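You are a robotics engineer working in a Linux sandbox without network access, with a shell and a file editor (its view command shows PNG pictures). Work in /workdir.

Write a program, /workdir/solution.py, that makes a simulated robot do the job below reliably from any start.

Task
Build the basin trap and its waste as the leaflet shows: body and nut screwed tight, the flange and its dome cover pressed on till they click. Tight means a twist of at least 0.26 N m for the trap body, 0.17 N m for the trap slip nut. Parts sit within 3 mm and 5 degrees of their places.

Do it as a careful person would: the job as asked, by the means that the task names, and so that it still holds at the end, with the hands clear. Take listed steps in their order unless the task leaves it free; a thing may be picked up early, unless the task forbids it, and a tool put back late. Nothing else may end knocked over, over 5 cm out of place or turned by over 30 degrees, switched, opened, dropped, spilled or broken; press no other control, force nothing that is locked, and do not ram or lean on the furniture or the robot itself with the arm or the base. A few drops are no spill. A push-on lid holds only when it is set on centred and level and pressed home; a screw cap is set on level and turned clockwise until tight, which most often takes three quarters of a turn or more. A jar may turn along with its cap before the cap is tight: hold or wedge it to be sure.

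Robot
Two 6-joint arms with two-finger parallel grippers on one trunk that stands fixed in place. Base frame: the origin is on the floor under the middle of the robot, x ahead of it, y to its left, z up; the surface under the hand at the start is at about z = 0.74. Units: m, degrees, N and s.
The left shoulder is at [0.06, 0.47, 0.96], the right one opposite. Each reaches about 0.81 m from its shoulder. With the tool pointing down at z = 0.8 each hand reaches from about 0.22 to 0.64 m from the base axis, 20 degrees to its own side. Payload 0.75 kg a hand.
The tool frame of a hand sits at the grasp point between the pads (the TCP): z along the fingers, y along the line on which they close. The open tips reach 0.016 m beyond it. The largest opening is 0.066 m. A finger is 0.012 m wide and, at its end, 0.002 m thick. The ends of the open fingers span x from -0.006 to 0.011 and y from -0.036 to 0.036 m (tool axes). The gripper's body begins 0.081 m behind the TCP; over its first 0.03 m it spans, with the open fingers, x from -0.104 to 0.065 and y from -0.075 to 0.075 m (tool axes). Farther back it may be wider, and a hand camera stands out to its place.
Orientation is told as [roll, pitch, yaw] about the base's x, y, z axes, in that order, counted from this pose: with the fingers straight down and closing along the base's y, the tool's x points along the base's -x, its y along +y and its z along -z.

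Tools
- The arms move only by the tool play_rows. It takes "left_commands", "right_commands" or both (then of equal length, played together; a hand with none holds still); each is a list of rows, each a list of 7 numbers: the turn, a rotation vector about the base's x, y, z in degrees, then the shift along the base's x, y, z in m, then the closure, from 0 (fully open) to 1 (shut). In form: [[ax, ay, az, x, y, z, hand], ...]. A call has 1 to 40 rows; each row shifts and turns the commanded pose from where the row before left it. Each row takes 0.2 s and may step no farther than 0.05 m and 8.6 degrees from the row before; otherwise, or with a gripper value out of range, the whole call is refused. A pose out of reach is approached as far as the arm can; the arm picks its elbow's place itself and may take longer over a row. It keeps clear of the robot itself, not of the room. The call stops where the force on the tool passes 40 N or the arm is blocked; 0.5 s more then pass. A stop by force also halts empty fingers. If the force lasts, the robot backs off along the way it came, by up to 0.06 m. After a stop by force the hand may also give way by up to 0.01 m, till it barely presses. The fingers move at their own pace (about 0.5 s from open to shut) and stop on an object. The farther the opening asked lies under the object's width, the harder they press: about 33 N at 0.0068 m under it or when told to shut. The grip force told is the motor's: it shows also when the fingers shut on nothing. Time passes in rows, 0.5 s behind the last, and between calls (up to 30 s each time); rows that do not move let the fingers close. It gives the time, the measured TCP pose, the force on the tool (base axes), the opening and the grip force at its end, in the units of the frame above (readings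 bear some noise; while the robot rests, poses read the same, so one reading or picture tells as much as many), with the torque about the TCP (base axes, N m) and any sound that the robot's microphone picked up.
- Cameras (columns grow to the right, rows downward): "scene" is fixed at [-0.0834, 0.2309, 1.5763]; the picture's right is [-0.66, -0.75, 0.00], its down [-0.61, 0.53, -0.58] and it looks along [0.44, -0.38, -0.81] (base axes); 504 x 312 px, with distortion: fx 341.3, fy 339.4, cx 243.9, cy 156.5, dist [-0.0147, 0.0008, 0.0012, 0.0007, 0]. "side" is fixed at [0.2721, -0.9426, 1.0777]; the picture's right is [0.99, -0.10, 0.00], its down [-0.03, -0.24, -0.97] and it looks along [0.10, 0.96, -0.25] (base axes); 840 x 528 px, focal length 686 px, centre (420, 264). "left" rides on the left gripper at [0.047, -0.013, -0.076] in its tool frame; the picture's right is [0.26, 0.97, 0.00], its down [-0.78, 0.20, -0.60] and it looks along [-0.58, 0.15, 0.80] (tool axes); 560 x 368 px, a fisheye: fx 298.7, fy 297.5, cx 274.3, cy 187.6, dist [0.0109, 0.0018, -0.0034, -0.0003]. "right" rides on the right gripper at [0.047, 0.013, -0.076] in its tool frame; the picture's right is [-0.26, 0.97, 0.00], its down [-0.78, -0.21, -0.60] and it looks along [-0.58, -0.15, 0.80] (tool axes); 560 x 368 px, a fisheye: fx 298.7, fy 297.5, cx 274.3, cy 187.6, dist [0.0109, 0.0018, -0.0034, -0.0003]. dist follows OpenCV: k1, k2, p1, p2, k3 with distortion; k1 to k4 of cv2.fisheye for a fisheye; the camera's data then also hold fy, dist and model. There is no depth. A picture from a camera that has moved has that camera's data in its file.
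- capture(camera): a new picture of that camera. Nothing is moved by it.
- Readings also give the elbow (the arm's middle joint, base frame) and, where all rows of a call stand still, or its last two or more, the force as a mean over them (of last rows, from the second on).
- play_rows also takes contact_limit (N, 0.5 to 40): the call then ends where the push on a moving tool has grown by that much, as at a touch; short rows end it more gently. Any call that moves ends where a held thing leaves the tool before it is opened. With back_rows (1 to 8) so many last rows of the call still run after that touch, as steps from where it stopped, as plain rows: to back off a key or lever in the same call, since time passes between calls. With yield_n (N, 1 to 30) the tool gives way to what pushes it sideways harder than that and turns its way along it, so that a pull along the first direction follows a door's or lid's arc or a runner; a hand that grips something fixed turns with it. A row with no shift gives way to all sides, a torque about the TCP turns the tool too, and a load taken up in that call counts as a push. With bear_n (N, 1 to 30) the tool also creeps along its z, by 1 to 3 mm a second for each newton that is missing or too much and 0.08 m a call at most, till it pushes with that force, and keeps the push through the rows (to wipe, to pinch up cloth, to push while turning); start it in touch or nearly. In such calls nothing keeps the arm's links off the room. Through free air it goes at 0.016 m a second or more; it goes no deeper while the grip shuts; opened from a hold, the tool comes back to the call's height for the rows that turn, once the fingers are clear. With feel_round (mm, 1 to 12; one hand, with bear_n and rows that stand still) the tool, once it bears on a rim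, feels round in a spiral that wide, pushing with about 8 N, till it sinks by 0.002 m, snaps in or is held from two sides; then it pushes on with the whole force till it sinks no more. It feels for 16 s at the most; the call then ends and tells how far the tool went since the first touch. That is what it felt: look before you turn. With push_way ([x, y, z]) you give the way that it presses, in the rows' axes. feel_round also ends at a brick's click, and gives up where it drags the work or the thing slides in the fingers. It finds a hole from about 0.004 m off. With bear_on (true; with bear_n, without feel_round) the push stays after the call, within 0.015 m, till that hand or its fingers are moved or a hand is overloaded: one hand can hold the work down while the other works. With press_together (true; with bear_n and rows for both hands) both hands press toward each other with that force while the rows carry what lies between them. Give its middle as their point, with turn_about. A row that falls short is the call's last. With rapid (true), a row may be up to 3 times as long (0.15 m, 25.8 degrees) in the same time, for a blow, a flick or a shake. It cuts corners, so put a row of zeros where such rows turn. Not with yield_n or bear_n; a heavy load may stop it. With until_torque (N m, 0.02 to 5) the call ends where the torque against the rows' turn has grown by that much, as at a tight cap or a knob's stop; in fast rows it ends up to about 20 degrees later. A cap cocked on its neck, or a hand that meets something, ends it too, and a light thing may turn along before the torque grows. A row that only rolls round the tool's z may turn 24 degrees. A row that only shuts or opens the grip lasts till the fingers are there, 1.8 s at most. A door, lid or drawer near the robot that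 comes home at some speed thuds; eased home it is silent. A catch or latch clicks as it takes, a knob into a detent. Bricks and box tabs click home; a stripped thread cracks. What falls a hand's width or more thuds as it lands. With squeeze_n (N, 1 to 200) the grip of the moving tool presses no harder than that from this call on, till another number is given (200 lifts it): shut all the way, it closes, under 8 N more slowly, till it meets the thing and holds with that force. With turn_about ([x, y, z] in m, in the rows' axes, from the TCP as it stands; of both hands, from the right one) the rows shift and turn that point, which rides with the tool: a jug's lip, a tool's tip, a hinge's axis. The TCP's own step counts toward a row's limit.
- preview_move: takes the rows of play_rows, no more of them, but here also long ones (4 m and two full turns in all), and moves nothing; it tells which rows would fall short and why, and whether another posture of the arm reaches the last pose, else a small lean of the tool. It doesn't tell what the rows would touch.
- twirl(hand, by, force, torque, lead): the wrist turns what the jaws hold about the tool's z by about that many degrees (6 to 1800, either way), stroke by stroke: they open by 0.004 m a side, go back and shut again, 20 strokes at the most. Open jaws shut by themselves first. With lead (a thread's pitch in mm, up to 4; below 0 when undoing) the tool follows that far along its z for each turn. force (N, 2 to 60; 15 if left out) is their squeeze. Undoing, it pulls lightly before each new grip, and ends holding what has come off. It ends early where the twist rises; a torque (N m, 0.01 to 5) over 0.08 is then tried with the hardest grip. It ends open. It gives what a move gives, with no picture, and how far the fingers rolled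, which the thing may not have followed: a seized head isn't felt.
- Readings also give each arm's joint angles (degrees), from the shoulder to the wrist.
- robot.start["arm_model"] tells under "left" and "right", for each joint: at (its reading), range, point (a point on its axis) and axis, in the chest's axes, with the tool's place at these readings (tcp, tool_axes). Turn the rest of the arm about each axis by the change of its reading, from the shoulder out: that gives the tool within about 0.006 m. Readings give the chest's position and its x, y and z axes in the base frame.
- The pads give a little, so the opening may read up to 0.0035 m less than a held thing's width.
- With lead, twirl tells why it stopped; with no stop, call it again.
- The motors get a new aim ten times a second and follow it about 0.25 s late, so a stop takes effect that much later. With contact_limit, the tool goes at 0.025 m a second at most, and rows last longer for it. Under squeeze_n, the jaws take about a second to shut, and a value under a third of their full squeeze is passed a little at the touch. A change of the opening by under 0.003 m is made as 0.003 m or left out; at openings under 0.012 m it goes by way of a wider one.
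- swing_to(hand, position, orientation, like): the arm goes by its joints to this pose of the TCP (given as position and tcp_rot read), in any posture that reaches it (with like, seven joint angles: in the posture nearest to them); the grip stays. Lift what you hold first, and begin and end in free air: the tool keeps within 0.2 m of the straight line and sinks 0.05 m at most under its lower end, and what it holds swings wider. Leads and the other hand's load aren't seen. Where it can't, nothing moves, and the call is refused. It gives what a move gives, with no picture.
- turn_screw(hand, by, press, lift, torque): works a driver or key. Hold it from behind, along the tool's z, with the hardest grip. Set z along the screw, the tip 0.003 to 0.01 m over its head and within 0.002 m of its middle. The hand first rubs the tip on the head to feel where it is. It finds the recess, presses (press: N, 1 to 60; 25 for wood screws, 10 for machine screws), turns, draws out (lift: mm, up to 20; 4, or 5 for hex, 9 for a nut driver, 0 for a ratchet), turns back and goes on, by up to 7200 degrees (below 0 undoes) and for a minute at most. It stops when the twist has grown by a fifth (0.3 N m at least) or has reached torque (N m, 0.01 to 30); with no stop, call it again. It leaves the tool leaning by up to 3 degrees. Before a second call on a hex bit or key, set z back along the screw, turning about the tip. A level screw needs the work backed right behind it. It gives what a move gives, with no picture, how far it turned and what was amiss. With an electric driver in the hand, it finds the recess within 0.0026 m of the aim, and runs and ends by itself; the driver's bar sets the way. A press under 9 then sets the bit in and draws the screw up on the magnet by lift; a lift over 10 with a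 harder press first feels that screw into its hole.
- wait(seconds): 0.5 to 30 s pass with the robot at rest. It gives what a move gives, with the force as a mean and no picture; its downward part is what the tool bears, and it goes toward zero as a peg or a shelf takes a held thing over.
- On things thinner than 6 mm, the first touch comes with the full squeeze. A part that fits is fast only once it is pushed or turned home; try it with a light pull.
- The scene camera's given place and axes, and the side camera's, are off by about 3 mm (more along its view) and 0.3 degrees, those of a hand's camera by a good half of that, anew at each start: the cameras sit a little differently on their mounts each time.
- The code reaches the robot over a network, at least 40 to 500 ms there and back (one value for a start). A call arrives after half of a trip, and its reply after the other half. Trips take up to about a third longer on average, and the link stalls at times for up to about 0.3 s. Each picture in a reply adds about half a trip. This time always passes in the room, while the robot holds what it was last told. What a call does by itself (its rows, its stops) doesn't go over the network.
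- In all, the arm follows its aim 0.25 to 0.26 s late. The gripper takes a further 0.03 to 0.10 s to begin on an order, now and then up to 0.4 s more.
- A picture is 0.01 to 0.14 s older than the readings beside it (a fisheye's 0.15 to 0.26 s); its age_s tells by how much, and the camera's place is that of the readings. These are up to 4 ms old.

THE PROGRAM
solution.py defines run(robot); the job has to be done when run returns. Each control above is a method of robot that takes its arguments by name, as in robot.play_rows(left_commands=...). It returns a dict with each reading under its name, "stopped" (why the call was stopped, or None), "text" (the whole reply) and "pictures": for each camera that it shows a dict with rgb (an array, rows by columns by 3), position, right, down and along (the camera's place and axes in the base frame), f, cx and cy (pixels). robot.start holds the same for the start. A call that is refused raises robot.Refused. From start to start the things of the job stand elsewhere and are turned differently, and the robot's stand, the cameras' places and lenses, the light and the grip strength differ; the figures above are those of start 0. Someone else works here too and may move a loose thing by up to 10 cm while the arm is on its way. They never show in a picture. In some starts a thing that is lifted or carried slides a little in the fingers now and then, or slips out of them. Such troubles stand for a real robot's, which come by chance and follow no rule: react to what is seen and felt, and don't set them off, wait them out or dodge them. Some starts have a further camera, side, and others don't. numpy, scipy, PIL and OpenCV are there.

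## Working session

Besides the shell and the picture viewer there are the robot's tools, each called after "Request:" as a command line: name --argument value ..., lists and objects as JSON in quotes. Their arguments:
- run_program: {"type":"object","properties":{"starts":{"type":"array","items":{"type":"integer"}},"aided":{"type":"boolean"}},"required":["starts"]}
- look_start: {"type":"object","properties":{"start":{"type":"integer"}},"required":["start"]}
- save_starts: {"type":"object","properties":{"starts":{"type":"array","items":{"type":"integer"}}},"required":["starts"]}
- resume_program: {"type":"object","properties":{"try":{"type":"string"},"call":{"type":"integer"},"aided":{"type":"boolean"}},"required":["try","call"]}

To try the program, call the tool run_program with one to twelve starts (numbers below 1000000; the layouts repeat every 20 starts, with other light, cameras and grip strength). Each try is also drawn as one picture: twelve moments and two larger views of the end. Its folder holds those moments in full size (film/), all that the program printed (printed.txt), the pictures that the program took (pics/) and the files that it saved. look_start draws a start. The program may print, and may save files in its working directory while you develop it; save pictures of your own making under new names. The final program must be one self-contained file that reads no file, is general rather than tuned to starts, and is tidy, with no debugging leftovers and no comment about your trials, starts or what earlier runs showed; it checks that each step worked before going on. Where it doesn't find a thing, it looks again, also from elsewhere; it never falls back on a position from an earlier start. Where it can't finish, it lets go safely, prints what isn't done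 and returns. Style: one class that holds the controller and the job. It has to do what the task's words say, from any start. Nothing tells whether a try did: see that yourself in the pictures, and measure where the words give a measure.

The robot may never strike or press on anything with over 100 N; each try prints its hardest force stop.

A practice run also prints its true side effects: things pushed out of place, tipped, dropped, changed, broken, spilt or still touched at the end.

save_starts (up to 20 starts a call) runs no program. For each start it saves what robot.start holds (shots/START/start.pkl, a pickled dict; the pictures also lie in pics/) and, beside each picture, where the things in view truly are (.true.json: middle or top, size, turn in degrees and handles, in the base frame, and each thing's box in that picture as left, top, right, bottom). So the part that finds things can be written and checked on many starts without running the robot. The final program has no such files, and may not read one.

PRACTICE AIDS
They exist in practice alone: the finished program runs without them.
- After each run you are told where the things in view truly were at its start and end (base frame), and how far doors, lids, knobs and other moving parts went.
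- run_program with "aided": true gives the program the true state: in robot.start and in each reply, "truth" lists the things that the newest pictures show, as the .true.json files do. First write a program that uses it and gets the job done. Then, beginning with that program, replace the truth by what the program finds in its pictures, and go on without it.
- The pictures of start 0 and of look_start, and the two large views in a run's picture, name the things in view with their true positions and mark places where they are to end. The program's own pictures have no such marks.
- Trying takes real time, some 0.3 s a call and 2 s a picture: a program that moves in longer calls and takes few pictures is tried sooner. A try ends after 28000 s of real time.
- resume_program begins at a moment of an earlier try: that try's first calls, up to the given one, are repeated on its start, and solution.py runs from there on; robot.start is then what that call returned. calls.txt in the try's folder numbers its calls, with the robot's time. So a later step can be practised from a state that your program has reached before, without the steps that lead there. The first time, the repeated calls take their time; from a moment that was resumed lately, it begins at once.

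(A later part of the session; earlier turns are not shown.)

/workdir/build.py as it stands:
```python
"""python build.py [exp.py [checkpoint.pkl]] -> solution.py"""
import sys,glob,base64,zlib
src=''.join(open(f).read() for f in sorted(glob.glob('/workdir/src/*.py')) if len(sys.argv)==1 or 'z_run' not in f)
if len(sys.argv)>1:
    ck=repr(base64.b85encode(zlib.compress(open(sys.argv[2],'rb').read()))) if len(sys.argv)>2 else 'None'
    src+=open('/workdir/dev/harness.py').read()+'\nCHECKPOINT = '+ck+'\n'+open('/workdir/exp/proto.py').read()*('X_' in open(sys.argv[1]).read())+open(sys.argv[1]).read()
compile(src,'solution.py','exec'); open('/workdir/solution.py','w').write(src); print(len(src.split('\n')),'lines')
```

```bash
cd /workdir && python build.py && python dev/lint.py; cat exp/drop.py; echo ======; sed -n 455,515p runs/046_start117/printed.txt | cut -c1-200
```

```text
2046 lines
unused def run
unused def __init__
undefined set()
unknown self. set()
long []
# traced full job
def fmt(v): return np.round(np.asarray(v) * 1e3, 1).tolist()
def where(p): return '%s at %s tilt %.1f' % (p.name, fmt(p.pose[:3, 3]), angle(p.pose[:3, 2], Z))
def truth_of(n):
    t = TRUTH.get(n)
    return ' | true mid %s tilt %s z %s' % (np.round(true_at(n) * 1e3).tolist(), t['tilt'], np.round((np.array(t['foot_top_z']) - .748) * 1e3).tolist()) if t and 'board' in TRUTH else ''
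_is_seen = is_seen
def is_seen(part, shots, others):
    r = _is_seen(part, shots, others); is_seen.last = (round(float(agreement(part, shots, others)), 3), bool(r)); return r
class T_(TrapBuilder):
    tag = ''
    def say(s, *a): print('[%d %.0fs]' % (s.robot.n, s.reply['time']), *a)
    def mark(s):
        sync()
        for sh in SHOTS[-2:]:
            if s.robot.n - sh['n'] < 3: sh['drawn'] = {n: p.pose.copy() for n, p in s.parts.items()}
    def snap(s, arm):
        sh = TrapBuilder.snap(s, arm); keep(sh, str(s.step), s.robot.png); sh.slim.update(n=s.robot.n, drawn={n: p.pose.copy() for n, p in s.parts.items()}); return sh
    def survey(s):
        r = TrapBuilder.survey(s); sync(); return r
    def take_stock(s, *a):
        TrapBuilder.take_stock(s, *a)
        for p in s.parts.values(): s.say('stock', where(p), truth_of(p.name))
        s.stock_call = s.robot.n
    def find_loose_parts(s, shots):
        s.quiet = True; r = TrapBuilder.find_loose_parts(s, shots); s.quiet = False; s.say('doubts', fmt(r), 'found', len(s.parts)); return r
    def build_in(s, name):
        s.tries = getattr(s, 'tries', 0) + 1; checkpoint(s, '%02d_%s' % (s.tries, name)); s.say('=== STEP', name); TrapBuilder.build_in(s, name)
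    def choose_site(s):
        r = TrapBuilder.choose_site(s); s.say('site', fmt(r), 'reach', s.reaches(r[None]).ravel(), 'in way', [p.name for p in s.in_the_way(r)]); return r
    def plan(s, part, places, *a):
        t = time.process_time(); r = TrapBuilder.plan(s, part, places, *a)
        s.say('plan', part.name, len(places), 'places ->', r and (r.arm.name, 'slant %.0f' % angle(r.grasp[:3, 2], -Z), 'lean %.0f' % angle(r.tool[:3, 2], -Z), 'cost %.0f' % r.cost, r.near[0].round().tolist()), 'cpu %.1f' % (time.process_time() - t)); return r
    def refit(s, part, shots, shift):
        T = part.pose; r = TrapBuilder.refit(s, part, shots, shift); s.mark()
        if not getattr(s, 'quiet', 0): s.say('refit', where(part), 'moved', fmt(step_between(T, part.pose)[:3]), is_seen.last, truth_of(part.name))
        return r
    def close_on(s, arm, part):
        try: TrapBuilder.close_on(s, arm, part)
        finally: s.say('closed gap', fmt(arm.gap))
    def check_hold(s, arm, shot):
        H = arm.hold; TrapBuilder.check_hold(s, arm, shot); s.mark(); d = step_between(H, arm.hold)
        s.say('hold', arm.held.name, 'change', fmt(d[:3]), d[3:].round(1), 'agree %.2f' % agreement(arm.held, [shot], []), 'gap', fmt(arm.gap))
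    def bring(s, arm, *a):
        r = TrapBuilder.bring(s, arm, *a); s.say('brought to', fmt(r[:3, 3]), 'q', arm.q.round()); return r
    def find_stack(s, shots, *a):
        T = s.stack[0].pose; r = TrapBuilder.find_stack(s, shots, *a); s.mark(); s.stack_note = 'stack moved %s agree %.2f' % (fmt((s.stack[0].pose - T)[:2, 3]), r); return r
    def sight(s, arm):
        TrapBuilder.sight(s, arm); s.mark(); p = arm.held; b = s.parts[RECIPES[s.step].onto]
        s.say('sight: off axis', fmt(p.pose[:2, 3] - s.on_axis(p.pose[2, 3])[:2]), 'z', fmt(p.pose[2, 3]), 'tilt', np.degrees(p.pose[:2, 2]).round(1), 'base tilt', np.degrees(b.pose[:2, 2]).round(1), s.stack_note)
    def settle(s, arm, goal, within=.0005, tries=5):
        n = s.robot.n; r = TrapBuilder.settle(s, arm, goal, within, tries)
        if within < .0008: s.say('  settled', fmt(step_between(goal, s.tool(arm))[:3]), 'in', s.robot.n - n)
        return r
    def lower(s, arm, goal, most, *a):
        n = s.robot.n; s.pushed = 0
        try: TrapBuilder.lower(s, arm, goal, most, *a)
        finally: s.say('  lowered: left', fmt(step_between(goal, s.tool(arm))[:3]), 'in', s.robot.n - n, 'push', s.pushed, 'F', s.reply[arm.name + '_ft_force'])
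    def steer(s, arm, path, free=True, push=np.zeros(3)):
        s.pushed = -push[2]; TrapBuilder.steer(s, arm, path, free, push)
        if hasattr(s, 'turning'): s.turning.append('%d:%.2f/%.1f/z%.1f' % (-push[2], s.reply[arm.name + '_torque'][2], abs(arm.aim[5] - arm.q[5]), s.tool(arm)[2, 3] * 1e3))
    def stroke(s, arm, part):
        s.turning = []; q = arm.q[5]
        try: return TrapBuilder.stroke(s, arm, part)
        finally: s.say('stroke', arm.name, 'q5 %.0f..%.0f' % (q, arm.q[5]), ' '.join(s.turning)); del s.turning
    def take_hold(s, part):
        checkpoint(s, 'hold%d' % s.robot.n); r = TrapBuilder.take_hold(s, part); s.mark(); s.say('regrip', where(part), s.stack_note, truth_of(part.name)); return r
    def lift_stack(s, arm, h):
        TrapBuilder.lift_stack(s, arm, h); s.say('lifted', where(s.stack[0]), 'gap', fmt(arm.gap))
    def brace(s, arm):
        TrapBuilder.brace(s, arm); h = s.other(arm); s.say('braced', h.name, h.q.round(), 'lean %.0f' % angle(s.tool(h)[:3, 2], -Z), s.stack_note, truth_of('bowl'), 'F', s.reply[arm.name + '_ft_force'], s.reply[h.name + '_ft_force'])
    def twist(s, arm, n):
        r = TrapBuilder.twist(s, arm, n); s.twists.append('%.0f:%.2f/%.1f%s' % (arm.q[5], r, abs(arm.aim[5] - arm.q[5]), '*' * (n > 1))); return r
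    def tighten(s, arm, part):
        s.twists = []
        try: return TrapBuilder.tighten(s, arm, part)
        finally: s.say('tighten', arm.name, len(s.twists), 'run %.2f' % np.median([float(t.split(':')[1].split('/')[0]) for t in s.twists] or [0]), ' '.join(s.twists[-24:]))
    def inspect(s, arm, part):
        try: r = TrapBuilder.inspect(s, arm, part)
        finally: s.mark(); s.say('inspect', where(part), is_seen.last, s.stack_note, truth_of(part.name))
        s.say('  proud', fmt(r)); return r
    def view(s, arm, *w):
        r = TrapBuilder.view(s, arm, *w)
        if not r: s.say('no viewpoint', arm.name, fmt(w[0]))
        return r
    def dip(s, arm, point, target, depth):
        n = s.robot.n; TrapBuilder.dip(s, arm, point, target, depth); s.say('  dipped in', s.robot.n - n, 'off', fmt(carry(s.tool(arm), point) - target), 'F', s.reply[arm.name + '_ft_force'])
    def route(s, arm, goal, detours=0):
        r = TrapBuilder.route(s, arm, goal, detours)
        if detours: s.say('DETOUR', arm.name, r is not None, arm.q.round(), goal.round())
        return r
    def swing(s, arm, q):
        a = arm.q; TrapBuilder.swing(s, arm, q)
        if s.leaflet is not None and (np.abs(q - HOME).max() > 0 or np.abs(a - q).max() > 2 or np.abs(arm.q - q).max() > 2): s.say('swing', arm.name, a.round(), q.round(), 'off', (arm.q - q).round(1))
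    def work(s):
        s.setbacks = getattr(s, 'setbacks', -1) + 1
        if s.setbacks > MAX_SETBACKS: raise KeyboardInterrupt('too many setbacks')
        try:
            if s.resumed: s.resumed = False; return s.carry_on()
            s.from_work = 1; checkpoint(s, 'work%d' % s.setbacks); s.from_work = 0; return TrapBuilder.work(s)
        except Exception as e:
            if not isinstance(e, Setback): print('ERROR', traceback.format_exc()[-1500:])
            s.say('SETBACK', e, [f.name for f in traceback.extract_tb(e.__traceback__) if f.name not in ('steer', 'play')][-7:]); raise
MAX_SETBACKS = 99
class Dropper(T_):
    def arrange(s):
        s.dice = np.random.default_rng(int(1e6 * abs(sum(s.robot.start['left_ft_force']) + sum(s.robot.start['left_position']) + sum(s.robot.start['right_position']))))
        s.drops = {n: int(s.dice.integers(0, 7)) for n in RECIPES if s.dice.random() < DROP_SHARE.get(n, .6)}; print('drops', s.drops); s.fails = Counter()
    def steer(s, arm, path, free=True, push=np.zeros(3)):
        p = arm.held
        if p and free and p.name in s.drops and p.name == s.step and not any(p is o for o in s.stack):
            if s.drops[p.name] < len(path):
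                k = s.drops.pop(p.name); T_.steer(s, arm, path[:k + 1])
                s.say('DROP', where(p)); arm.grip = float(np.clip(1 - (p.how.width + .012) / FULL_GAP, 0, 1)); T_.steer(s, arm, (path[k + 1:k + 3] or [arm.q])); s.set_grip(arm, 0)
                raise Setback('dropped on purpose')
            s.drops[p.name] -= len(path)
        T_.steer(s, arm, path, free, push)
    def take_stock(s, *a):
        TrapBuilder.take_stock(s, *a)
        for n in RECIPES:
            p = s.parts.get(n)
            if n in s.done or n not in TRUTH: continue
            if p is None: s.say('stock MISSING', n, truth_of(n)); continue
            bad = np.linalg.norm(middle_of(p) - true_at(n)) > (.018 if n == 'body' else .008) or abs(angle(p.pose[:3, 2], Z) - TRUTH[n]['tilt']) > 12
            if bad or n == s.step: s.say('stock', 'WRONG' * int(bad), where(p), 'mid', fmt(middle_of(p)), 'worth %.2f' % getattr(p, 'worth', 0), truth_of(n))
    def work(s):
        s.fails[s.step] += 1
        if s.fails[s.step] > 4: raise KeyboardInterrupt('stuck at %s' % s.step)
        return T_.work(s)
DROP_SHARE = {}
def experiment(robot):
    b = builder(robot, Dropper); b.setbacks = -1; b.resumed = CHECKPOINT is not None and not getattr(b, 'from_work', 0)
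    if CHECKPOINT is None: b.arrange()
    b.fails = Counter(); b.build()
    print(' ' * 2000); b.say('finished', len(b.done), 'setbacks', b.setbacks)
======
checkpoint 21_dome call 1509
[1509 3132s] === STEP dome
[1512 3146s] plan dome 24 places -> ('right', 'slant 20', 'lean 20', 'cost 16', [35.0, 34.0, 108.0, -6.0, 60.0, -3.0]) cpu 0.5
[1515 3152s] refit dome at [-111.4, -309.3, -8.0] tilt 0.0 moved [0.4, -0.1, -0.0] (0.124, True)  | true mid [-112.0, -309.0, -1.0] tilt 0 z [-8.0, 7.0]
[1518 3156s] refit dome at [-111.2, -309.0, -8.0] tilt 0.0 moved [0.2, 0.4, -0.0] (0.14, True)  | true mid [-112.0, -309.0, -1.0] tilt 0 z [-8.0, 7.0]
[1520 3160s]   settled [-0.4, -0.0, 0.6] in 1
[1522 3163s] closed gap 50.8
[1524 3165s] hold dome change [1.4, 0.3, -2.3] [-0.5  6.3 -0. ] agree 0.17 gap 50.8
[1524 3165s] SETBACK the dome cannot be brought to its place as it is held ['work', 'carry_on', 'build_in', 'build_in', 'mount', 'bring', 'bring']
Setback: the dome cannot be brought to its place as it is held
checkpoint work12 call 1524
[1527 3169s] DROP dome at [-113.6, -310.0, 19.7] tilt 6.7
[1529 3172s] SETBACK dropped on purpose ['work', 'work', 'free_hands', 'free_hand', 'put_back', 'travel']
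Setback: dropped on purpose
checkpoint work13 call 1529
[1564 3259s] doubts [] found 10
[1564 3259s] stock  dome at [-112.8, -309.8, -8.0] tilt 0.0 mid [-112.8, -309.8, -0.5] worth 0.24  | true mid [-113.0, -309.0, -1.0] tilt 0 z [-8.0, 7.0]
checkpoint 22_dome call 1564
[1564 3259s] === STEP dome
[1564 3259s] plan dome 24 places -> ('right', 'slant 20', 'lean 20', 'cost 16', [32.0, 33.0, 108.0, -1.0, 60.0, 6.0]) cpu 0.4
[1567 3272s] refit dome at [-112.9, -309.9, -8.0] tilt 0.0 moved [-0.1, -0.0, 0.0] (0.12, True)  | true mid [-113.0, -309.0, -1.0] tilt 0 z [-8.0, 7.0]
[1570 3277s] refit dome at [-112.6, -309.5, -8.0] tilt 0.0 moved [0.3, 0.3, -0.0] (0.125, True)  | true mid [-113.0, -309.0, -1.0] tilt 0 z [-8.0, 7.0]
[1573 3282s]   settled [-0.4, -0.2, 0.2] in 2
[1575 3285s] closed gap 50.5
[1577 3287s] hold dome change [0.8, 0.2, -1.5] [0.2 3.3 0. ] agree 0.15 gap 50.5
[1577 3287s] SETBACK the dome cannot be brought to its place as it is held ['work', 'carry_on', 'build_in', 'build_in', 'mount', 'bring', 'bring']
Setback: the dome cannot be brought to its place as it is held
checkpoint work14 call 1577
[1585 3301s]   lowered: left [-0.5, -0.7, 0.1] in 3 push 0.0 F [0.2, -0.3, -1.1]
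[1619 3380s] doubts [] found 10
[1619 3380s] stock  dome at [-113.1, -310.3, -7.9] tilt 0.0 mid [-113.1, -310.3, -0.4] worth 0.21  | true mid [-113.0, -310.0, -1.0] tilt 0 z [-8.0, 7.0]
checkpoint 23_dome call 1619
[1619 3380s] === STEP dome
[1619 3380s] plan dome 24 places -> ('right', 'slant 20', 'lean 20', 'cost 16', [33.0, 33.0, 108.0, -4.0, 60.0, 1.0]) cpu 0.4
[1622 3393s] refit dome at [-112.8, -310.3, -8.0] tilt 0.0 moved [0.3, -0.0, -0.1] (0.116, True)  | true mid [-113.0, -310.0, -1.0] tilt 0 z [-8.0, 7.0]
[1624 3397s] refit dome at [-112.7, -310.7, -8.0] tilt 0.0 moved [0.1, -0.4, -0.0] (0.131, True)  | true mid [-113.0, -310.0, -1.0] tilt 0 z [-8.0, 7.0]
[1627 3402s]   settled [0.0, -0.1, 0.7] in 2
[1629 3405s] closed gap 51.2
[1631 3407s] hold dome change [1.3, 0.1, -1.9] [ 0.4  3.6 -0. ] agree 0.14 gap 51.2
[1631 3407s] SETBACK the dome cannot be brought to its place as it is held ['work', 'carry_on', 'build_in', 'build_in', 'mount', 'bring', 'bring']
Setback: the dome cannot be brought to its place as it is held
checkpoint work15 call 1631
[1641 3424s]   lowered: left [0.3, -0.2, -0.5] in 6 push 3.0 F [-1.8, -0.5, -0.7]
[1675 3506s] doubts [[-112.4, -311.0, 1.1], [-113.1, -311.8, -0.5]] found 10
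[1684 3538s] doubts [] found 10
[1684 3538s] stock  dome at [-112.8, -311.6, -7.9] tilt 0.0 mid [-112.8, -311.6, -0.4] worth 0.25  | true mid [-113.0, -311.0, -1.0] tilt 0 z [-8.0, 7.0]
checkpoint 24_dome call 1684
[1684 3538s] === STEP dome
[1684 3538s] plan dome 24 places -> ('right', 'slant 20', 'lean 20', 'cost 16', [34.0, 33.0, 108.0, -5.0, 60.0, -1.0]) cpu 0.4
[1687 3546s] refit dome at [-112.4, -311.3, -8.0] tilt 0.0 moved [0.4, 0.3, -0.1] (0.122, True)  | true mid [-113.0, -311.0, -1.0] tilt 0 z [-8.0, 7.0]
[1690 3550s] refit dome at [-112.5, -311.5, -8.1] tilt 0.0 moved [-0.1, -0.3, -0.0] (0.139, True)  | true mid [-113.0, -311.0, -1.0] tilt 0 z [-8.0, 7.0]
[1692 3554s]   settled [-0.1, -0.1, 0.5] in 1
[1694 3556s] closed gap 51.2
[1696 3558s] hold dome change [0.8, 0.3, -0.7] [-1.3  6.6 -0. ] agree 0.15 gap 51.2
[1696 3558s] SETBACK the dome cannot be brought to its place as it is held ['work', 'carry_on', 'build_in', 'build_in', 'mount', 'bring', 'bring']
Setback: the dome cannot be brought to its place as it is held
Traceback (most recent call last):
  File "solution.py", line 2101, in run
    try: experiment(robot)
         ~~~~~~~~~~^^^^^^^
  File "solution.py", line 2371, in experiment
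```

```bash
cd /workdir && sed -n 125,160p runs/046_start100/printed.txt | cut -c1-220; echo ...; sed -n 250,292p runs/046_start100/printed.txt | cut -c1-220
```

```text
[527 1208s] plan pipe 24 places -> ('right', 'slant 10', 'lean 10', 'cost 0', [41.0, 47.0, 58.0, 1.0, 64.0, -2.0]) cpu 0.2
[530 1215s] refit pipe at [108.2, -8.4, -0.0] tilt 0.0 moved [-0.2, 0.0, -0.2] (0.244, True)  | true mid [108.0, -8.0, 52.0] tilt 0 z [0.0, 105.0]
[533 1221s] refit pipe at [107.9, -8.9, 0.1] tilt 0.0 moved [-0.3, -0.5, 0.1] (0.228, True)  | true mid [108.0, -8.0, 52.0] tilt 0 z [0.0, 105.0]
[535 1226s]   settled [0.2, 0.1, 0.7] in 1
[537 1229s] closed gap 30.6
[539 1232s] hold pipe change [-0.7, 0.7, -1.2] [-0.2 -1.   0. ] agree 0.25 gap 30.6
[540 1235s] DROP pipe at [83.9, 7.4, 137.8] tilt 0.8
   [541] SOUND ['heard: thud']
[542 1239s] SETBACK dropped on purpose ['carry_on', 'build_in', 'build_in', 'mount', 'bring', 'bring', 'travel']
Setback: dropped on purpose
checkpoint work3 call 542
[577 1340s] doubts [] found 10
[583 1370s] stock WRONG pipe at [-110.3, 51.7, 119.0] tilt 1.7 mid [-111.8, 51.6, 171.5] worth 0.00  | true mid [27.0, 14.0, 25.0] tilt 90 z [6.0, 45.0]
checkpoint 07_pipe call 583
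[583 1370s] === STEP pipe
[586 1377s] inspect pipe at [-112.1, 55.0, 115.0] tilt 4.8 (0.121, True) stack moved [-0.0, -0.5] agree 0.19  | true mid [27.0, 14.0, 25.0] tilt 90 z [6.0, 45.0]
[586 1377s]   proud 49.7
[599 1412s]   dipped in 6 off [0.1, -0.3, -0.4] F [0.6, 0.5, 0.9]
[609 1438s]   lowered: left [-0.6, -1.2, 0.5] in 10 push 0.0 F [-0.9, -1.9, -0.5]
[615 1451s] inspect pipe at [-112.4, 51.1, 80.0] tilt 1.2 (0.103, True) stack moved [-0.9, 2.6] agree 0.19  | true mid [27.0, 14.0, 25.0] tilt 90 z [6.0, 45.0]
[615 1451s]   proud 14.1
[633 1504s]   dipped in 10 off [-0.7, -0.8, -4.0] F [-1.0, -1.9, -1.3]
[636 1511s]   lowered: left [-0.4, -0.5, -1.0] in 3 push 0.0 F [-1.7, -2.5, -1.0]
[642 1522s] inspect pipe at [-112.9, 53.4, 68.3] tilt 2.8 (0.109, True) stack moved [-0.2, 0.1] agree 0.25  | true mid [27.0, 14.0, 25.0] tilt 90 z [6.0, 45.0]
[642 1522s]   proud 2.6
checkpoint 08_washer call 642
[642 1522s] === STEP washer
[645 1537s] plan washer 24 places -> ('left', 'slant 0', 'lean 0', 'cost 5', [40.0, 38.0, 91.0, 2.0, 55.0, -2.0]) cpu 0.9
[648 1544s] refit washer at [-9.9, 225.2, 7.1] tilt 0.0 moved [-0.1, -0.5, 0.0] (0.225, True)  | true mid [-10.0, 225.0, 10.0] tilt 0 z [7.0, 14.0]
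[651 1550s] refit washer at [-9.8, 225.4, 7.2] tilt 0.0 moved [0.1, 0.3, 0.1] (0.269, True)  | true mid [-10.0, 225.0, 10.0] tilt 0 z [7.0, 14.0]
[655 1558s]   settled [0.1, -0.0, 0.1] in 3
[657 1562s] closed gap 3.2
[659 1564s] hold washer change [-0.3, 0.8, -1.5] [-0.2 -1.4 -0. ] agree 0.24 gap 3.2
[660 1568s] DROP washer at [-8.4, 226.8, 185.0] tilt 1.6
   [661] SOUND ['heard: thud']
[662 1571s] SETBACK dropped on purpose ['carry_on', 'build_in', 'build_in', 'mount', 'bring', 'bring', 'travel']
...
[918 2180s]   settled [-0.2, -0.4, 0.3] in 3
[920 2184s] closed gap 54.4
[920 2184s] braced left [  42.   53.   89.   95.   78. -139.] lean 80 stack moved [0.4, 0.3] agree 0.22  | true mid [-112.0, 50.0, 78.0] tilt 0 z [53.0, 103.0] F [1.8, 1.4, -1.2] [-1.5, 2.0, 0.2]
[1020 2316s]   lowered: left [-0.7, -2.8, -1.3] in 7 push 6.0 F [-2.0, -4.4, -1.6]
[1020 2316s] tighten right 84 run 0.06 -33:0.08/0.5 -31:0.10/0.7 -30:0.18/0.3 -28:0.17/0.3 -27:0.15/0.2 -26:0.20/0.0 -24:0.18/0.1 -23:0.16/0.1 -22:0.21/0.1 -21:0.20/0.1 -19:0.22/0.1 -18:0.24/0.1 -17:0.24/0.0 -16:0.23/0.1
checkpoint 12_flange call 1026
[1026 2331s] === STEP flange
[1029 2352s] plan flange 24 places -> ('right', 'slant 0', 'lean 0', 'cost 4', [20.0, 27.0, 104.0, 1.0, 47.0, 3.0]) cpu 0.4
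[1032 2358s] refit flange at [66.2, -254.4, -0.0] tilt 0.0 moved [0.7, 0.1, 0.0] (0.126, True)  | true mid [64.0, -254.0, 23.0] tilt 0 z [0.0, 46.0]
[1034 2363s] refit flange at [65.1, -254.1, 0.1] tilt 0.0 moved [-1.1, 0.3, 0.1] (0.14, True)  | true mid [64.0, -254.0, 23.0] tilt 0 z [0.0, 46.0]
[1039 2373s]   settled [-0.0, -0.5, 0.0] in 4
[1041 2376s] closed gap 56.0
[1042 2378s] SETBACK the arm was stopped: stopped in row 5 (right hand): the held thing left the tool; the commanded pose is now the measured one ['work', 'carry_on', 'build_in', 'build_in', 'mount', 'fetch', 'pick']
Setback: the arm was stopped: stopped in row 5 (right hand): the held thing left the tool; the commanded pose is now the measured one
checkpoint work5 call 1042
[1077 2474s] doubts [] found 10
[1077 2474s] stock  flange at [63.7, -255.1, 0.1] tilt 0.0 mid [63.7, -255.1, 23.1] worth 0.29  | true mid [62.0, -255.0, 23.0] tilt 0 z [0.0, 46.0]
checkpoint 13_flange call 1077
[1077 2474s] === STEP flange
[1077 2474s] plan flange 24 places -> ('right', 'slant 0', 'lean 0', 'cost 4', [20.0, 27.0, 105.0, 1.0, 47.0, -4.0]) cpu 0.4
[1080 2492s] refit flange at [64.7, -254.8, -0.0] tilt 0.0 moved [0.9, 0.3, -0.1] (0.147, True)  | true mid [62.0, -255.0, 23.0] tilt 0 z [0.0, 46.0]
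[1083 2498s] refit flange at [63.4, -254.9, -0.1] tilt 0.0 moved [-1.3, -0.1, -0.1] (0.133, True)  | true mid [62.0, -255.0, 23.0] tilt 0 z [0.0, 46.0]
[1085 2503s]   settled [-0.4, 0.3, -0.1] in 1
[1087 2506s] closed gap 57.4
[1089 2508s] hold flange change [3.0, -0.1, -1.9] [0.  3.3 0. ] agree 0.16 gap 57.4
[1090 2514s] brought to [-113.8, 40.8, 157.0] q [64. 25. 70.  0. 81.  5.]
[1094 2522s] hold flange change [0.9, -0.7, -0.5] [1.3 0.7 0. ] agree 0.16 gap 56.0
[1094 2522s] sight: off axis [-0.9, -2.0] z 187.1 tilt [-0.8  0.9] base tilt [0. 0.] stack moved [-0.0, -0.2] agree 0.21
[1098 2529s] hold flange change [0.3, 0.5, -0.2] [-0.8  0.5  0. ] agree 0.17 gap 56.0
[1098 2529s] sight: off axis [0.8, 0.2] z 175.2 tilt [0.7 0.3] base tilt [0. 0.] stack moved [0.0, 0.1] agree 0.22
[1104 2543s]   dipped in 3 off [-0.4, -0.8, -1.9] F [-2.2, -3.7, -2.3]
[1110 2556s]   lowered: left [-0.7, -1.6, -3.9] in 6 push 3.0 F [-0.7, -0.2, -1.8]
[1112 2556s] hold flange change [-1.3, 0.9, -0.1] [-1.2 -2.1  0. ] agree 0.15 gap 56.0
[1112 2556s] sight: off axis [0.2, -0.5] z 153.1 tilt [-0.6 -2.6] base tilt [0. 0.] stack moved [-0.0, 0.2] agree 0.18
[1119 2566s] inspect flange at [-114.8, 40.1, 155.0] tilt 1.0 (0.028, False) stack moved [-0.2, 0.0] agree 0.14  | true mid [-113.0, 43.0, 159.0] tilt 0 z [136.0, 182.0]
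[1119 2566s] SETBACK the flange is not on the stack ['carry_on', 'build_in', 'build_in', 'seat', 'inspect', 'inspect', 'height_over_seat']
Setback: the flange is not on the stack
checkpoint work6 call 1119
[1158 2676s] doubts [[-0.1, 18.8, 21.9]] found 10
[1168 2723s] doubts [[-1.4, 20.4, 23.5]] found 10
[1175 2753s] stock WRONG flange at [-24.4, 21.3, 21.9] tilt 86.0 mid [-1.4, 20.4, 23.5] worth 0.12  | true mid [-113.0, 43.0, 159.0] tilt 0 z [136.0, 182.0]
checkpoint 14_flange call 1175
[1175 2753s] === STEP flange
```

```bash
cd /workdir && cat src/f_finding.py src/e_fitting.py
```

```text
# ------------------------------------------------------------------ finding things on the table

GREY, BLACK, RED, BLUE, YELLOW, WOOD, CHROME = range(7)
HUES = {"seal": BLACK, "washer": RED, "ring": BLUE, "basket": YELLOW, "flange": CHROME, "dome": CHROME}
# How far a part's axis is tipped when it lies on its side.
LYING = {"bowl": 90, "body": 94, "pipe": 90, "nut": 90, "flange": 78, "basket": 100}
# How far the body is tipped when it leans on its spout.
PROPPED = 38
COMPACT = ("flange", "dome", "basket")
SEARCH_ORDER = ("washer", "ring", "body", "bowl", "nut", "pipe", "basket", "seal", "flange", "dome")
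CELL = 0.004
FIELD = np.stack(np.meshgrid(np.arange(-0.28, 0.34, CELL), np.arange(-0.54, 0.54, CELL),
                             np.arange(0.002, 0.116, CELL), indexing="ij"), -1)


def tints(image):
    """Red and blue against green, and brightness, all as logarithms."""
    red, green, blue = np.moveaxis(np.log(image + 8), -1, 0)
    return np.stack([red - green, blue - green, green], -1)


def white_balance(shots):
    """What tints a camera gives to a middle grey, judged by the board and the table."""
    spots = FIELD[::3, ::3, 0]
    colours = np.vstack([sample(shot.image, project(shot, spots)) for shot in shots])
    out = np.vstack([beyond_board(spots)] * len(shots))
    teal = np.median(tints(colours[is_teal(colours) & (out < 0)]), 0)
    wood = np.median(tints(colours[is_wood(colours) & (out > 0.01) & (out < 0.12)]), 0)
    return (teal + wood) / 2 + [0.11, 0.12, 0]


def hues_of(shot):
    """How much each pixel looks like each hue, from 0 to 1."""
    red, blue, light = np.moveaxis(tints(shot.image) - shot.balance, -1, 0)

    def above(value, limit, width):
        return np.clip(0.5 + (value - limit) / width, 0, 1)

    plain = above(red, -0.2, 0.1) * above(-red, -0.3, 0.1)
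    pale = plain * above(blue, -0.17, 0.08) * above(-blue, -0.2, 0.1)
    black = above(-light, 0.55, 0.4) * above(-abs(red), -0.3, 0.1)
    busy = cv2.GaussianBlur(abs(light - cv2.GaussianBlur(light, (0, 0), 3)), (0, 0), 2)
    chrome = np.maximum(above(busy, 0.045, 0.06) * above(red, -0.2, 0.15), pale) * (1 - black)
    return np.stack([pale, black, above(red - abs(blue), 0.3, 0.3), above(blue, 0.2, 0.15), above(-blue, 0.7, 0.3),
                     plain * above(-blue, 0.17, 0.08), chrome], -1).astype(np.float32)


def hues_at(points, shots):
    """The mean hues that the shots show at a table of points."""
    sums = np.zeros((*points.shape[:2], CHROME + 2), np.float32)
    for shot in shots:
        hues = np.dstack([hues_of(shot), np.ones_like(shot.free)]) * shot.free[..., None]
        for first in range(0, len(points), 20):
            sums[first:first + 20] += sample(hues, project(shot, points[first:first + 20]))
    return sums[..., :-1] / (sums[..., -1:] + 0.3)


def find_leaflet(shots):
    """Pose of the middle of the leaflet's foot: paper lies inside its outline, wood before and beside it."""
    slope = np.array([0.5, 0, 0.866])
    rims = [(Y * y, slope, -X) for y in np.linspace(-0.2, 0.2, 9)]
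    rims += [(side * 0.21 * Y + slope * up, -side * Y, side * Y) for side in (-1, 1) for up in (0.01, 0.03, 0.06)]
    paper, bare = (np.array([rim[0] + TABLE * Z + reach * rim[way] for rim in rims for reach in (0.005, 0.02)])
                   for way in (1, 2))
    rng, best = np.random.default_rng(0), np.array([0.22, 0, 0])
    for scale in (1, 0.3, 0.1):
        tries = best + scale * rng.uniform(-1, 1, (1000, 3)) * [0.07, 0.25, 14]
        poses = [pose([x, y, 0], turn(Z * yaw)) for x, y, yaw in tries]
        grey = hues_at(np.array([carry(place, np.vstack([paper, bare])) for place in poses]), shots)[..., GREY]
        choice = np.argmax(grey[:, :len(paper)].mean(1) - grey[:, len(paper):].mean(1))
        best = tries[choice]
    return poses[choice]


def rested(part, rotation):
    """The pose in which a part so turned rests on the level zero, with its middle over the origin."""
    middle = rotation[:, 2] * part.height / 2
    return pose([-middle[0], -middle[1], -(part.skin @ rotation[2]).min()], rotation)


def stances(part):
    """The poses in which a part may stand, on its foot or on its head, lean or lie."""
    spouted = len(part.pieces) > 1
    yaws = [turn(Z * yaw) for yaw in range(0, 360, 15)]
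    rotations = yaws[:1] + [turn(X * 180)] * (part.name in ("bowl", "nut", "flange"))
    if spouted:
        rotations = [yaw @ turn(Y * tip) for tip in (0, PROPPED) for yaw in yaws]
    if part.name in LYING:
        tips = [LYING[part.name], -LYING[part.name]][:1 + spouted]
        rotations += [yaw @ turn(X * tip) for tip in tips for yaw in yaws]
    if part.name in COMPACT:
        rotations += [yaw @ turn(X * 16) for yaw in yaws[::3]]
    poses = [rested(part, rotation) for rotation in rotations]
    return poses + [shifted(poses[0], Z * RAILS)] * int(part.height < 0.01)


def hull_of(shots, leaflet):
    """The hues that all shots agree on in each cell over the table, and where a thing may lie."""
    points = FIELD + Z * floor_under(FIELD)[..., None]
    hull = hues_at(points.reshape(len(points), -1, 3), shots).reshape(*points.shape[:3], -1)**2
    ground = points[:, :, 0]
    top = (hull[:, :, 0, WOOD] > 0.4) | (beyond_board(ground) < 0.02)
    labels = cv2.connectedComponents(cv2.erode(top.astype(np.uint8), np.ones((3, 3))))[1]
    table = labels == np.median(labels[beyond_board(ground) < 0])
    outline = cv2.convexHull(cv2.findNonZero(table.astype(np.uint8)))
    table = cv2.erode(cv2.fillConvexPoly(np.zeros(table.shape, np.uint8), outline, 1), np.ones((9, 9))) > 0
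    views = sum(sample(shot.free, project(shot, ground)) * (np.linalg.norm(ground - shot.camera[:3, 3], axis=-1) < 0.6)
                for shot in shots)
    seen = views > (beyond_board(ground) > 0.06)
    return hull, table & seen & (off_leaflet(ground.reshape(-1, 3), leaflet).reshape(table.shape) > 0.01)


def filling(part):
    """Points in a part's walls, and points a little outside it, in its own frame."""
    cloud = np.random.default_rng(0).uniform(part.skin.min(0) - 0.01, part.skin.max(0) + 0.01, (6000, 3))
    depth = distance_to(cloud, [new_part(part.name, shape=part.pieces)])
    return cloud[solid(cloud, part)][:120], cloud[(depth > 0.004) & (depth < 0.009)][:120]


def guess_by_shape(part, filled, vacant):
    """The likeliest poses of a part: its hue fills it there, and ends round it."""
    cells = np.argwhere(vacant & (cv2.dilate(filled[..., 1:8].max(-1), np.ones((7, 7))) > 0.25))
    strides, values, poses = np.array([filled[0].size, filled.shape[2], 1]), filled.ravel(), stances(part)
    scores, fillings = np.zeros((len(poses), len(cells))), filling(part)
    for row, place in zip(scores, poses):
        for points, weight in zip(fillings, (1, -0.6)):
            steps = np.rint((carry(place, points) - FIELD[0, 0, 0] * Z) / CELL).astype(int)
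            steps = steps[(steps[:, 2] >= 0) & (steps[:, 2] < filled.shape[2])]
            row += weight * values.take((cells @ strides[:2])[:, None] + steps @ strides, mode="clip").mean(1)
    found, marks = [], np.array([place[:3, :3] @ [0.5 * (len(part.pieces) > 1), 0, 1] for place in poses])
    spots = FIELD[cells[:, 0], cells[:, 1], 0] * [1, 1, 0]
    while len(found) < 18 and scores.max(initial=0) > 0.06:
        row, cell = np.unravel_index(scores.argmax(), scores.shape)
        found.append(shifted(poses[row], spots[cell] + Z * floor_under(spots[cell])))
        near = np.linalg.norm(spots - spots[cell], axis=1) < (0.035 if part.height > 0.01 else 0.01)
        scores[np.ix_(np.linalg.norm(marks - marks[row], axis=1) < 0.6, near)] = -1
        scores[abs(marks[:, 2] - marks[row, 2]) < 0.5] -= 0.05 * near
    return found


def guess_by_spot(part, filled, vacant):
    """Every stance of a part at each of the spots where its hue is thickest. Chrome may show
    its outline only, so rings are filled in, and then lines are wiped out."""
    layer = filled[..., 1:int(part.height / CELL)].mean(-1)
    radius = part.pieces[0].tubes[:, 1].max() / CELL
    for operation, size in ((cv2.MORPH_CLOSE, 1.4), (cv2.MORPH_OPEN, 1.2)):
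        disc = cv2.getStructuringElement(cv2.MORPH_ELLIPSE, (int(size * radius) | 1,) * 2)
        layer = cv2.morphologyEx(layer, operation, disc)
    blur = 0.65 * part.pieces[0].tubes[0, 1] / CELL
    heap = cv2.GaussianBlur(layer, (0, 0), blur) - cv2.GaussianBlur(layer, (0, 0), 2.5 * blur)
    peaks = vacant & (heap == cv2.dilate(heap, np.ones((7, 7))))
    peaks &= heap > 0.2 * heap[peaks].max(initial=0.01)
    spots = FIELD[:, :, 0][peaks][np.argsort(-heap[peaks])[:5]] * [1, 1, 0]
    return [shifted(place, spot + Z * floor_under(spot)) for spot in spots for place in stances(part)]


def sliding(part, shift, twist):
    """Freedom to slide about on the table and to turn there."""
    round_and_upright = len(part.pieces) == 1 and abs(part.pose[2, 2]) > 0.999
    return play_of(part, [shift, shift, 0], [0, 0, 0 if round_and_upright else twist])


def tumbling(part, shift, tip):
    """Freedom to shift and to tip any way."""
    return play_of(part, [shift] * 3, [tip, tip, tip * (len(part.pieces) > 1)], part.pose[:3, :3])


def rests(part):
    """How a nearly upright part may rest where it is: level on the board, the rails or the table,
    or leaning over the board's edge."""
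    middle, radius = middle_of(part) * [1, 1, 0], part.pieces[0].tubes[0, 1]
    out, outward = slopes(beyond_board, middle, [MM] * 3)
    out, level = out - BOARD_RIM, turn_onto(part.pose[:3, 2], Z) @ part.pose[:3, :3]
    foot_out = out - part.height / 8
    lean = np.degrees(np.arcsin(-TABLE / (radius + np.clip(foot_out, 0, radius))))
    options = [(out < 0.004, level, 0), (out < 0 and part.height < 0.01, level, RAILS),
               (out > radius - 0.006, level, TABLE),
               (-0.006 < foot_out < radius + 0.006, turn(np.cross(Z, outward) * lean) @ level, TABLE)]
    return [shifted(rested(part, rotation), middle + Z * height) for possible, rotation, height in options if possible]


def come_to_rest(part, shots, others):
    """Fit a loose part freely, then as it may rest there, which is likelier; return the best fit's worth."""
    seek(part, shots, others, tumbling(part, 2, 8), 12)
    propped = part.name == "body" and abs(angle(part.pose[:3, 2], Z) - PROPPED) < 17
    if propped:
        find_spout(part, shots, others)
    polish([(part, tumbling(part, 2, 5))], shots, others)
    upright = angle(part.pose[:3, 2], Z) < 45 and not propped
    trials = [(agreement(part, shots, others) - upright * (0.12 if part.name == "dome" else 0.05), part.pose)]
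    for part.pose in rests(part) * upright:
        seek(part, shots, others, sliding(part, 6, 3), 14)
        polish([(part, play_of(part, [2, 2, 0.5], [0, 0, 3 * (part.name == "body")]))], shots, others)
        trials.append((agreement(part, shots, others), part.pose))
    worth, part.pose = max(trials, key=lambda trial: trial[0])
    return worth


def nearest_shots(shots, point, count=6):
    """The nearest of the shots that have a point in view."""
    showing = [shot for shot in shots if sample(shot.free, project(shot, point[None, None])).any()]
    return sorted(showing, key=lambda shot: np.linalg.norm(shot.camera[:3, 3] - point))[:count]


def agreement(part, shots, others):
    """How much better the part's edges lie on seen edges than they would by chance."""
    return seek(part, shots, others, sliding(part, 0.01, 0.01), 8)


def find_spout(body, shots, others):
    """Turn the body about its axis to where its spout is seen best."""
    start, trials = body.pose, []
    for yaw in range(0, 360, 15):
        body.pose = start @ pose(rotation=turn(Z * yaw))
        score = seek(body, shots, others, play_of(body, [1, 1, 3], [0, 0, 9], start[:3, :3]), 14)
        trials.append((score + 0.01 * (yaw == 0), body.pose))
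    body.pose = pose(start[:3, 3], max(trials, key=lambda trial: trial[0])[1][:3, :3])


def is_seen(part, shots, others):
    """Whether the shots show a part's edges, and its colour if it has one, where it is thought to be."""
    hue, shares = HUES.get(part.name, CHROME), []
    points = carry(part.pose, filling(part)[0])
    for shot in shots * (hue != CHROME):
        pixels = project(shot, points[None])
        shown = (sample(shot.free, pixels)[0] > 0) & ~hidden(points, shot.camera[:3, 3], others)
        shares.extend(sample(hues_of(shot), pixels)[0, shown, hue])
    return agreement(part, shots, others) > 0.05 and (len(shares) < 10 or np.mean(shares) > 0.25)


def find_part(part, guesses, shots, filled, others, leaflet):
    """Fit a part from some guessed poses and leave it at the best; return what that fit is worth."""
    trials, results = [], [(0.0, part.pose)]
    for part.pose in guesses:
        near = nearest_shots(shots, middle_of(part))
        trials.append((seek(part, near, others, sliding(part, 10, 14), 16), part.pose, near))
    for _, part.pose, near in sorted(trials, key=lambda trial: -trial[0])[:7]:
        seek(part, near, others, tumbling(part, 4, 14), 12)
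        worth, inside = come_to_rest(part, near, others), carry(part.pose, filling(part)[0])
        cells = np.rint((inside - FIELD[0, 0, 0] - np.outer(floor_under(inside), Z)) / CELL).astype(int)
        hue = filled[tuple(np.clip(cells, 0, np.array(filled.shape) - 1).T)].mean()
        overlap = np.mean(np.minimum(distance_to(inside, others), off_leaflet(inside, leaflet)) < -2 * MM)
        stray = max(beyond_board(middle_of(part)) - 0.1, 0)
        worth += 0.1 * hue + 0.02 * max(part.pose[2, 2], -0.5) - 0.5 * overlap - 0.3 * stray
        results.append((worth * (1 if len(near) > 1 else 0.7), part.pose))
    worth, part.pose = max(results, key=lambda result: result[0])
    return worth


# ------------------------------------------------------------------ fitting shapes to pictures

def prepare(shot, *other_hand):
    """Add to a shot the mask of the pixels that no finger covers, and the slopes of its colours."""
    fingers = finger_mask(shot, shot.tool, shot.gap)
    fingers |= (shot.image.max(-1) < 75) & (cv2.dilate(fingers, np.ones((17, 17))) > 0)
    if other_hand:
        fingers |= finger_mask(shot, *other_hand)
    shot.free = 1 - cv2.dilate(fingers, np.ones((7, 7)))
    shot.free[:2] = shot.free[-2:] = shot.free[:, :2] = shot.free[:, -2:] = 0
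    shot.slopes = [cv2.Sobel(shot.image, -1, *order) * shot.free[..., None] / 8 for order in ((1, 0), (0, 1))]


def trace(part, shots, others, reach, spacing):
    """Edge strength across each visible edge point of a part, in half pixels up to the reach,
    and the pixels by which the point moves across for a nudge of the part."""
    strengths, motions = [np.zeros((0, 4 * reach + 1))], [np.zeros((0, 6))]
    for shot in shots:
        eye = shot.camera[:3, 3]
        points, ways = edges_of(part, eye, spacing * np.linalg.norm(eye - part.pose[:3, 3]) / shot.lens.focus[0])
        shown = (sample(shot.free, project(shot, points[None]))[0] > 0) & ~hidden(points, eye, [part, *others])
        if shown.sum() < 8:
            continue
        points, ways = points[shown], ways[shown]
        pixels = project(shot, points)
        moved = (project(shot, points + 1e-4 * np.eye(3)[:, None]) - pixels) / 1e-4
        along = unit(np.einsum("nk,knp->np", ways, moved))
        across = along[:, ::-1] * [-1, 1]
        motion = np.sum(moved * across, -1).T
        motions.append(np.c_[motion, np.radians(np.cross(points - part.pose[:3, 3], motion))])
        probes = pixels[:, None] + np.arange(-reach, reach + 0.1, 0.5)[:, None] * across[:, None]
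        by_x, by_y = (sample(slope, probes) for slope in shot.slopes)
        rise, stray = (np.linalg.norm(by_x * way[:, :1, None] + by_y * way[:, 1:, None], axis=-1)
                       for way in (across, along))
        strengths.append(np.maximum(rise - stray, 0))
    return np.vstack(strengths), np.vstack(motions)


def seek(part, shots, others, freedom, reach):
    """Try nudges within the freedom (a matrix of ranges) and take the one that lies on most edges."""
    strength, motion = trace(part, shots, others, reach, 7)
    if len(strength) < 12:
        return -1.0
    worth = (strength / (strength + 8)).astype(np.float32)
    worth -= cv2.blur(worth, (21, 1))
    worth[:, [0, -1]] = 0
    rng, best = np.random.default_rng(0), np.zeros(freedom.shape[1])
    for scale, count in ((1, 900), (0.3, 300), (0.1, 200)):
        tries = best + scale * rng.uniform(-1, 1, (count, len(best))) * (np.arange(count) > 0)[:, None]
        at = np.clip(np.rint(2 * (reach + tries @ (motion @ freedom).T)), 0, 4 * reach).astype(int)
        scores = worth[np.arange(len(worth)), at].sum(1) / (len(worth) + 30) - 0.01 * np.mean(tries**2, 1)
        best = tries[scores.argmax()]
    part.pose = nudged(part.pose, freedom @ best)
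    return scores.max()


def misses(part, shot, others, tolerance):
    """Pixels from a part's edges to the nearest seen ones, the weight of each, and its slopes."""
    strength, motion = trace(part, [shot], others, 4, 3)
    offsets = np.arange(-4, 4.1, 0.5)
    crest = (strength >= np.roll(strength, 1, 1)) & (strength >= np.roll(strength, -1, 1))
    choice = np.argmax(crest * strength / (strength + 15) * np.exp(-(offsets / tolerance)**2 / 4), 1)
    at, rise = peak(np.where(abs(np.arange(len(offsets)) - choice[:, None]) <= 1, strength, 0))
    miss = at / 2 - 4
    return miss, 0.5 * rise**2 / (rise**2 + 100) / (1 + (miss / tolerance)**2)**2, motion


def polish(fits, shots, others, drift=0.0):
    """Draw the edges of some parts, given as (part, freedom), onto the nearest seen ones.
    The cameras after the first may be out of place by the drift."""
    parts = [part for part, _ in fits]
    starts, cameras = [part.pose for part in parts], [shot.camera for shot in shots]
    sizes = [freedom.shape[1] for _, freedom in fits] + [3] * len(shots)
    slots = np.split(np.arange(sum(sizes)), np.cumsum(sizes)[:-1])
    drifts, amount = drift * np.sign(np.arange(len(shots))), np.zeros(sum(sizes))
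    for tolerance in (1.5, 1.0, 0.7, 0.6):
        normal, pull = 4 * np.eye(len(amount)), -4 * amount
        for ((part, freedom), own), (shot, spread, shared) in product(
                zip(fits, slots), zip(shots, drifts, slots[len(fits):])):
            miss, weight, motion = misses(part, shot, [*parts, *others], tolerance)
            slope = np.zeros((len(miss), len(amount)))
            slope[:, own], slope[:, shared] = motion @ freedom, -spread * motion[:, :3]
            normal += slope.T * weight @ slope
            pull += slope.T * weight @ miss
        amount += np.linalg.solve(normal, pull)
        for (part, freedom), start, own in zip(fits, starts, slots):
            part.pose = nudged(start, freedom @ amount[own])
        for shot, camera, spread, shared in zip(shots, cameras, drifts, slots[len(fits):]):
            shot.camera = shifted(camera, spread * amount[shared])


def play_of(part, shifts, turns, axes=np.eye(3), centre=None):
    """Freedom to shift (mm) along some axes, and to turn about them through a centre."""
    lever = part.pose[:3, 3] - (middle_of(part) if centre is None else centre)
    columns = np.r_[np.c_[axes, np.radians(np.cross(axes.T, lever)).T], np.c_[0 * axes, axes]]
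    ranges = np.r_[np.array(shifts) * MM, turns]
    return (columns * ranges)[:, ranges > 0]
```

```bash
cd /workdir && cat dev/lib.py | head -80; ls runs/046_start117 | head -80 | tr '\n' ' '; cat dev/sub.py; cat dev/upt.py
```

```text
"""exec-able: loads src + helpers for offline work"""
import glob,sys,pickle,time
exec(''.join(open(f).read() for f in sorted(glob.glob('/workdir/src/*.py'))))
sys.path.insert(0,'/workdir/dev'); from cam0 import sheet
np.set_printoptions(precision=2,suppress=True,linewidth=220)
def rundir(n,s=None): return sorted(glob.glob('/workdir/runs/%03d_start%s'%(n,'*' if s is None else s)))[0]
def load_shots(n,s=None,a=-1,b=1e9):
    out=[]
    for d in pickle.load(open(rundir(n,s)+'/shots.pkl','rb')):
        if not a<=d.get('n',0)<=b: continue
        sh=SimpleNamespace(**d)
        if sh.image.ndim<3: sh.image=cv2.GaussianBlur(cv2.imdecode(sh.image,1).astype(np.float32),(0,0),.7)
        sh.image=sh.image.astype(np.float32); out.append(sh)
    return out
def bgr(shot): return np.ascontiguousarray(np.clip(shot.image[...,::-1],0,255).astype(np.uint8))
def save(ims,cols,name='a'): cv2.imwrite('/workdir/v/%s.png'%name,sheet(ims,cols))
def text(im,t,at=(3,14),col=(0,255,255),s=.45): cv2.putText(im,str(t),at,0,s,(0,0,0),3); cv2.putText(im,str(t),at,0,s,col,1); return im
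def overlay(s,parts,centre=None,w=160,size=400,col=(0,0,255),gamma=1,others=()):
    c=project(s,centre if centre is not None else carry(parts[0].pose,Z*SHAPES[parts[0].name][0].tubes[:,3].max()/2)); k=size/w
    im=cv2.resize(cv2.getRectSubPix(bgr(s),(w,w),tuple(map(float,np.clip(c,-500,1000)))),(size,size),interpolation=cv2.INTER_CUBIC); eye=s.camera[:3,3]
    im=(255*(im/255.)**gamma).astype(np.uint8)
    for p in parts:
        pts,_=edges_of(p,eye,4*np.linalg.norm(eye-p.pose[:3,3])/300); pts=pts[~hidden(pts,eye,[*parts,*others])]
        for u in (project(s,pts)-c)*k+(size-1)/2:
            if abs(u).max()<2000: cv2.circle(im,(int(u[0]*8),int(u[1]*8)),7,col if p.name!='washer' else (255,255,0),-1,cv2.LINE_AA,3)
    return im[::-1,::-1].copy()
def P(name,T): return new_part(name,T)
def truth_pose(truth,n):
    b=truth['board']; B=inverse(pose([*b['centre'][:2],.748],turn(Z*(b['yaw']+90)))); t=truth[n]
    c=carry(B,t['centre']); R=turn(Z*(t['yaw']-b['yaw']-90))
    return pose(c-R@[0.013*(n=='body'),0,t['size'][2]/2],R)
def survey_of(l): return load_shots(28+(l>=10),20+l)
def state_of(l): return pickle.load(open(rundir(28+(l>=10),20+l)+'/ck_cal.pkl','rb'))
def centre_of(truth,n):
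    b=truth['board']; return carry(inverse(pose([*b['centre'][:2],.748],turn(Z*(b['yaw']+90)))),truth[n]['centre'])
def builder_of(path):
    n,state,truth=pickle.load(open(path,'rb')); b=TrapBuilder.__new__(TrapBuilder); vars(b).update(offered=None, lifter=None); vars(b).update(state); vars(b).setdefault('known',dict(b.parts)); b.truth=truth; [vars(p).setdefault('how',RECIPES.get(p.name)) for p in b.parts.values()]; [vars(a).setdefault('rows',0) for a in b.arms]; return b
calls.txt ck_01_bowl.pkl ck_02_bowl.pkl ck_03_seal.pkl ck_04_seal.pkl ck_05_seal.pkl ck_06_body.pkl ck_07_body.pkl ck_08_body.pkl ck_09_body.pkl ck_10_pipe.pkl ck_11_pipe.pkl ck_12_washer.pkl ck_13_washer.pkl ck_14_ring.pkl ck_15_ring.pkl ck_16_nut.pkl ck_17_nut.pkl ck_18_flange.pkl ck_19_flange.pkl ck_20_basket.pkl ck_21_dome.pkl ck_22_dome.pkl ck_23_dome.pkl ck_24_dome.pkl ck_hold1135.pkl ck_hold1156.pkl ck_hold1176.pkl ck_hold1196.pkl ck_hold605.pkl ck_hold627.pkl ck_hold647.pkl ck_work0.pkl ck_work1.pkl ck_work10.pkl ck_work11.pkl ck_work12.pkl ck_work13.pkl ck_work14.pkl ck_work15.pkl ck_work2.pkl ck_work3.pkl ck_work4.pkl ck_work5.pkl ck_work6.pkl ck_work7.pkl ck_work8.pkl ck_work9.pkl film film.png log.pkl pics printed.txt shots.pkl solution.py def sub(f,*pairs):
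    f='/workdir/'+f; s=open(f).read()
    for a,b in pairs:
        assert s.count(a)==1,(f,a,s.count(a)); s=s.replace(a,b)
    open(f,'w').write(s)
def cut(f,a,b,new):
    f='/workdir/'+f; s=open(f).read(); i=s.index(a); j=s.index(b,i) if b else len(s); open(f,'w').write(s[:i]+new+s[j:])
exec(open('/workdir/dev/lib.py').read())
for name,ck in (('flange','041_start61/ck_work2.pkl'),('nut','041_start43/ck_work3.pkl'),('bowl','041_start43/ck_work1.pkl'),('body','041_start64/ck_work1.pkl'),('dome','041_start55/ck_work4.pkl')):
  for spot in ([-.034,-.185,0],[.06,.09,0],[-.04,.31,-.008]):
    b=builder_of('/workdir/runs/'+ck)
    for arm in b.arms: arm.q=HOME.copy(); arm.held=None; arm.gap=.066
    b.parts={k:p for k,p in b.parts.items() if k in b.done}
    part=b.parts[name]=new_part(name); part.pose=shifted(rested(part,turn(X*180)),spot); out=[]
    b.park_both=lambda:None
    def pick(part,take):
        arm=take.arm; arm.held=part; arm.hold=inverse(take.grasp); out.append('%s slant %.0f lean %.0f cost %.0f'%(arm.name,angle(take.grasp[:3,2],-Z),angle(take.tool[:3,2],-Z),take.cost)); return True
    def set_down(arm,places):
        b.travel=lambda *a:None; part.pose=b.bring(arm,places,.02); arm.held=None; out.append('-> tilt %.0f at %s |'%(angle(part.pose[:3,2],Z),(part.pose[:3,3]*1e3).round()))
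    b.pick=pick; b.set_down=set_down; t=time.time()
    try:
        for k in range(3):
            if part.pose[2,2]<.9: b.restage(part)
    except Setback as e: out.append(str(e))
    print(name,spot,*out,'t%d'%(time.time()-t))
```

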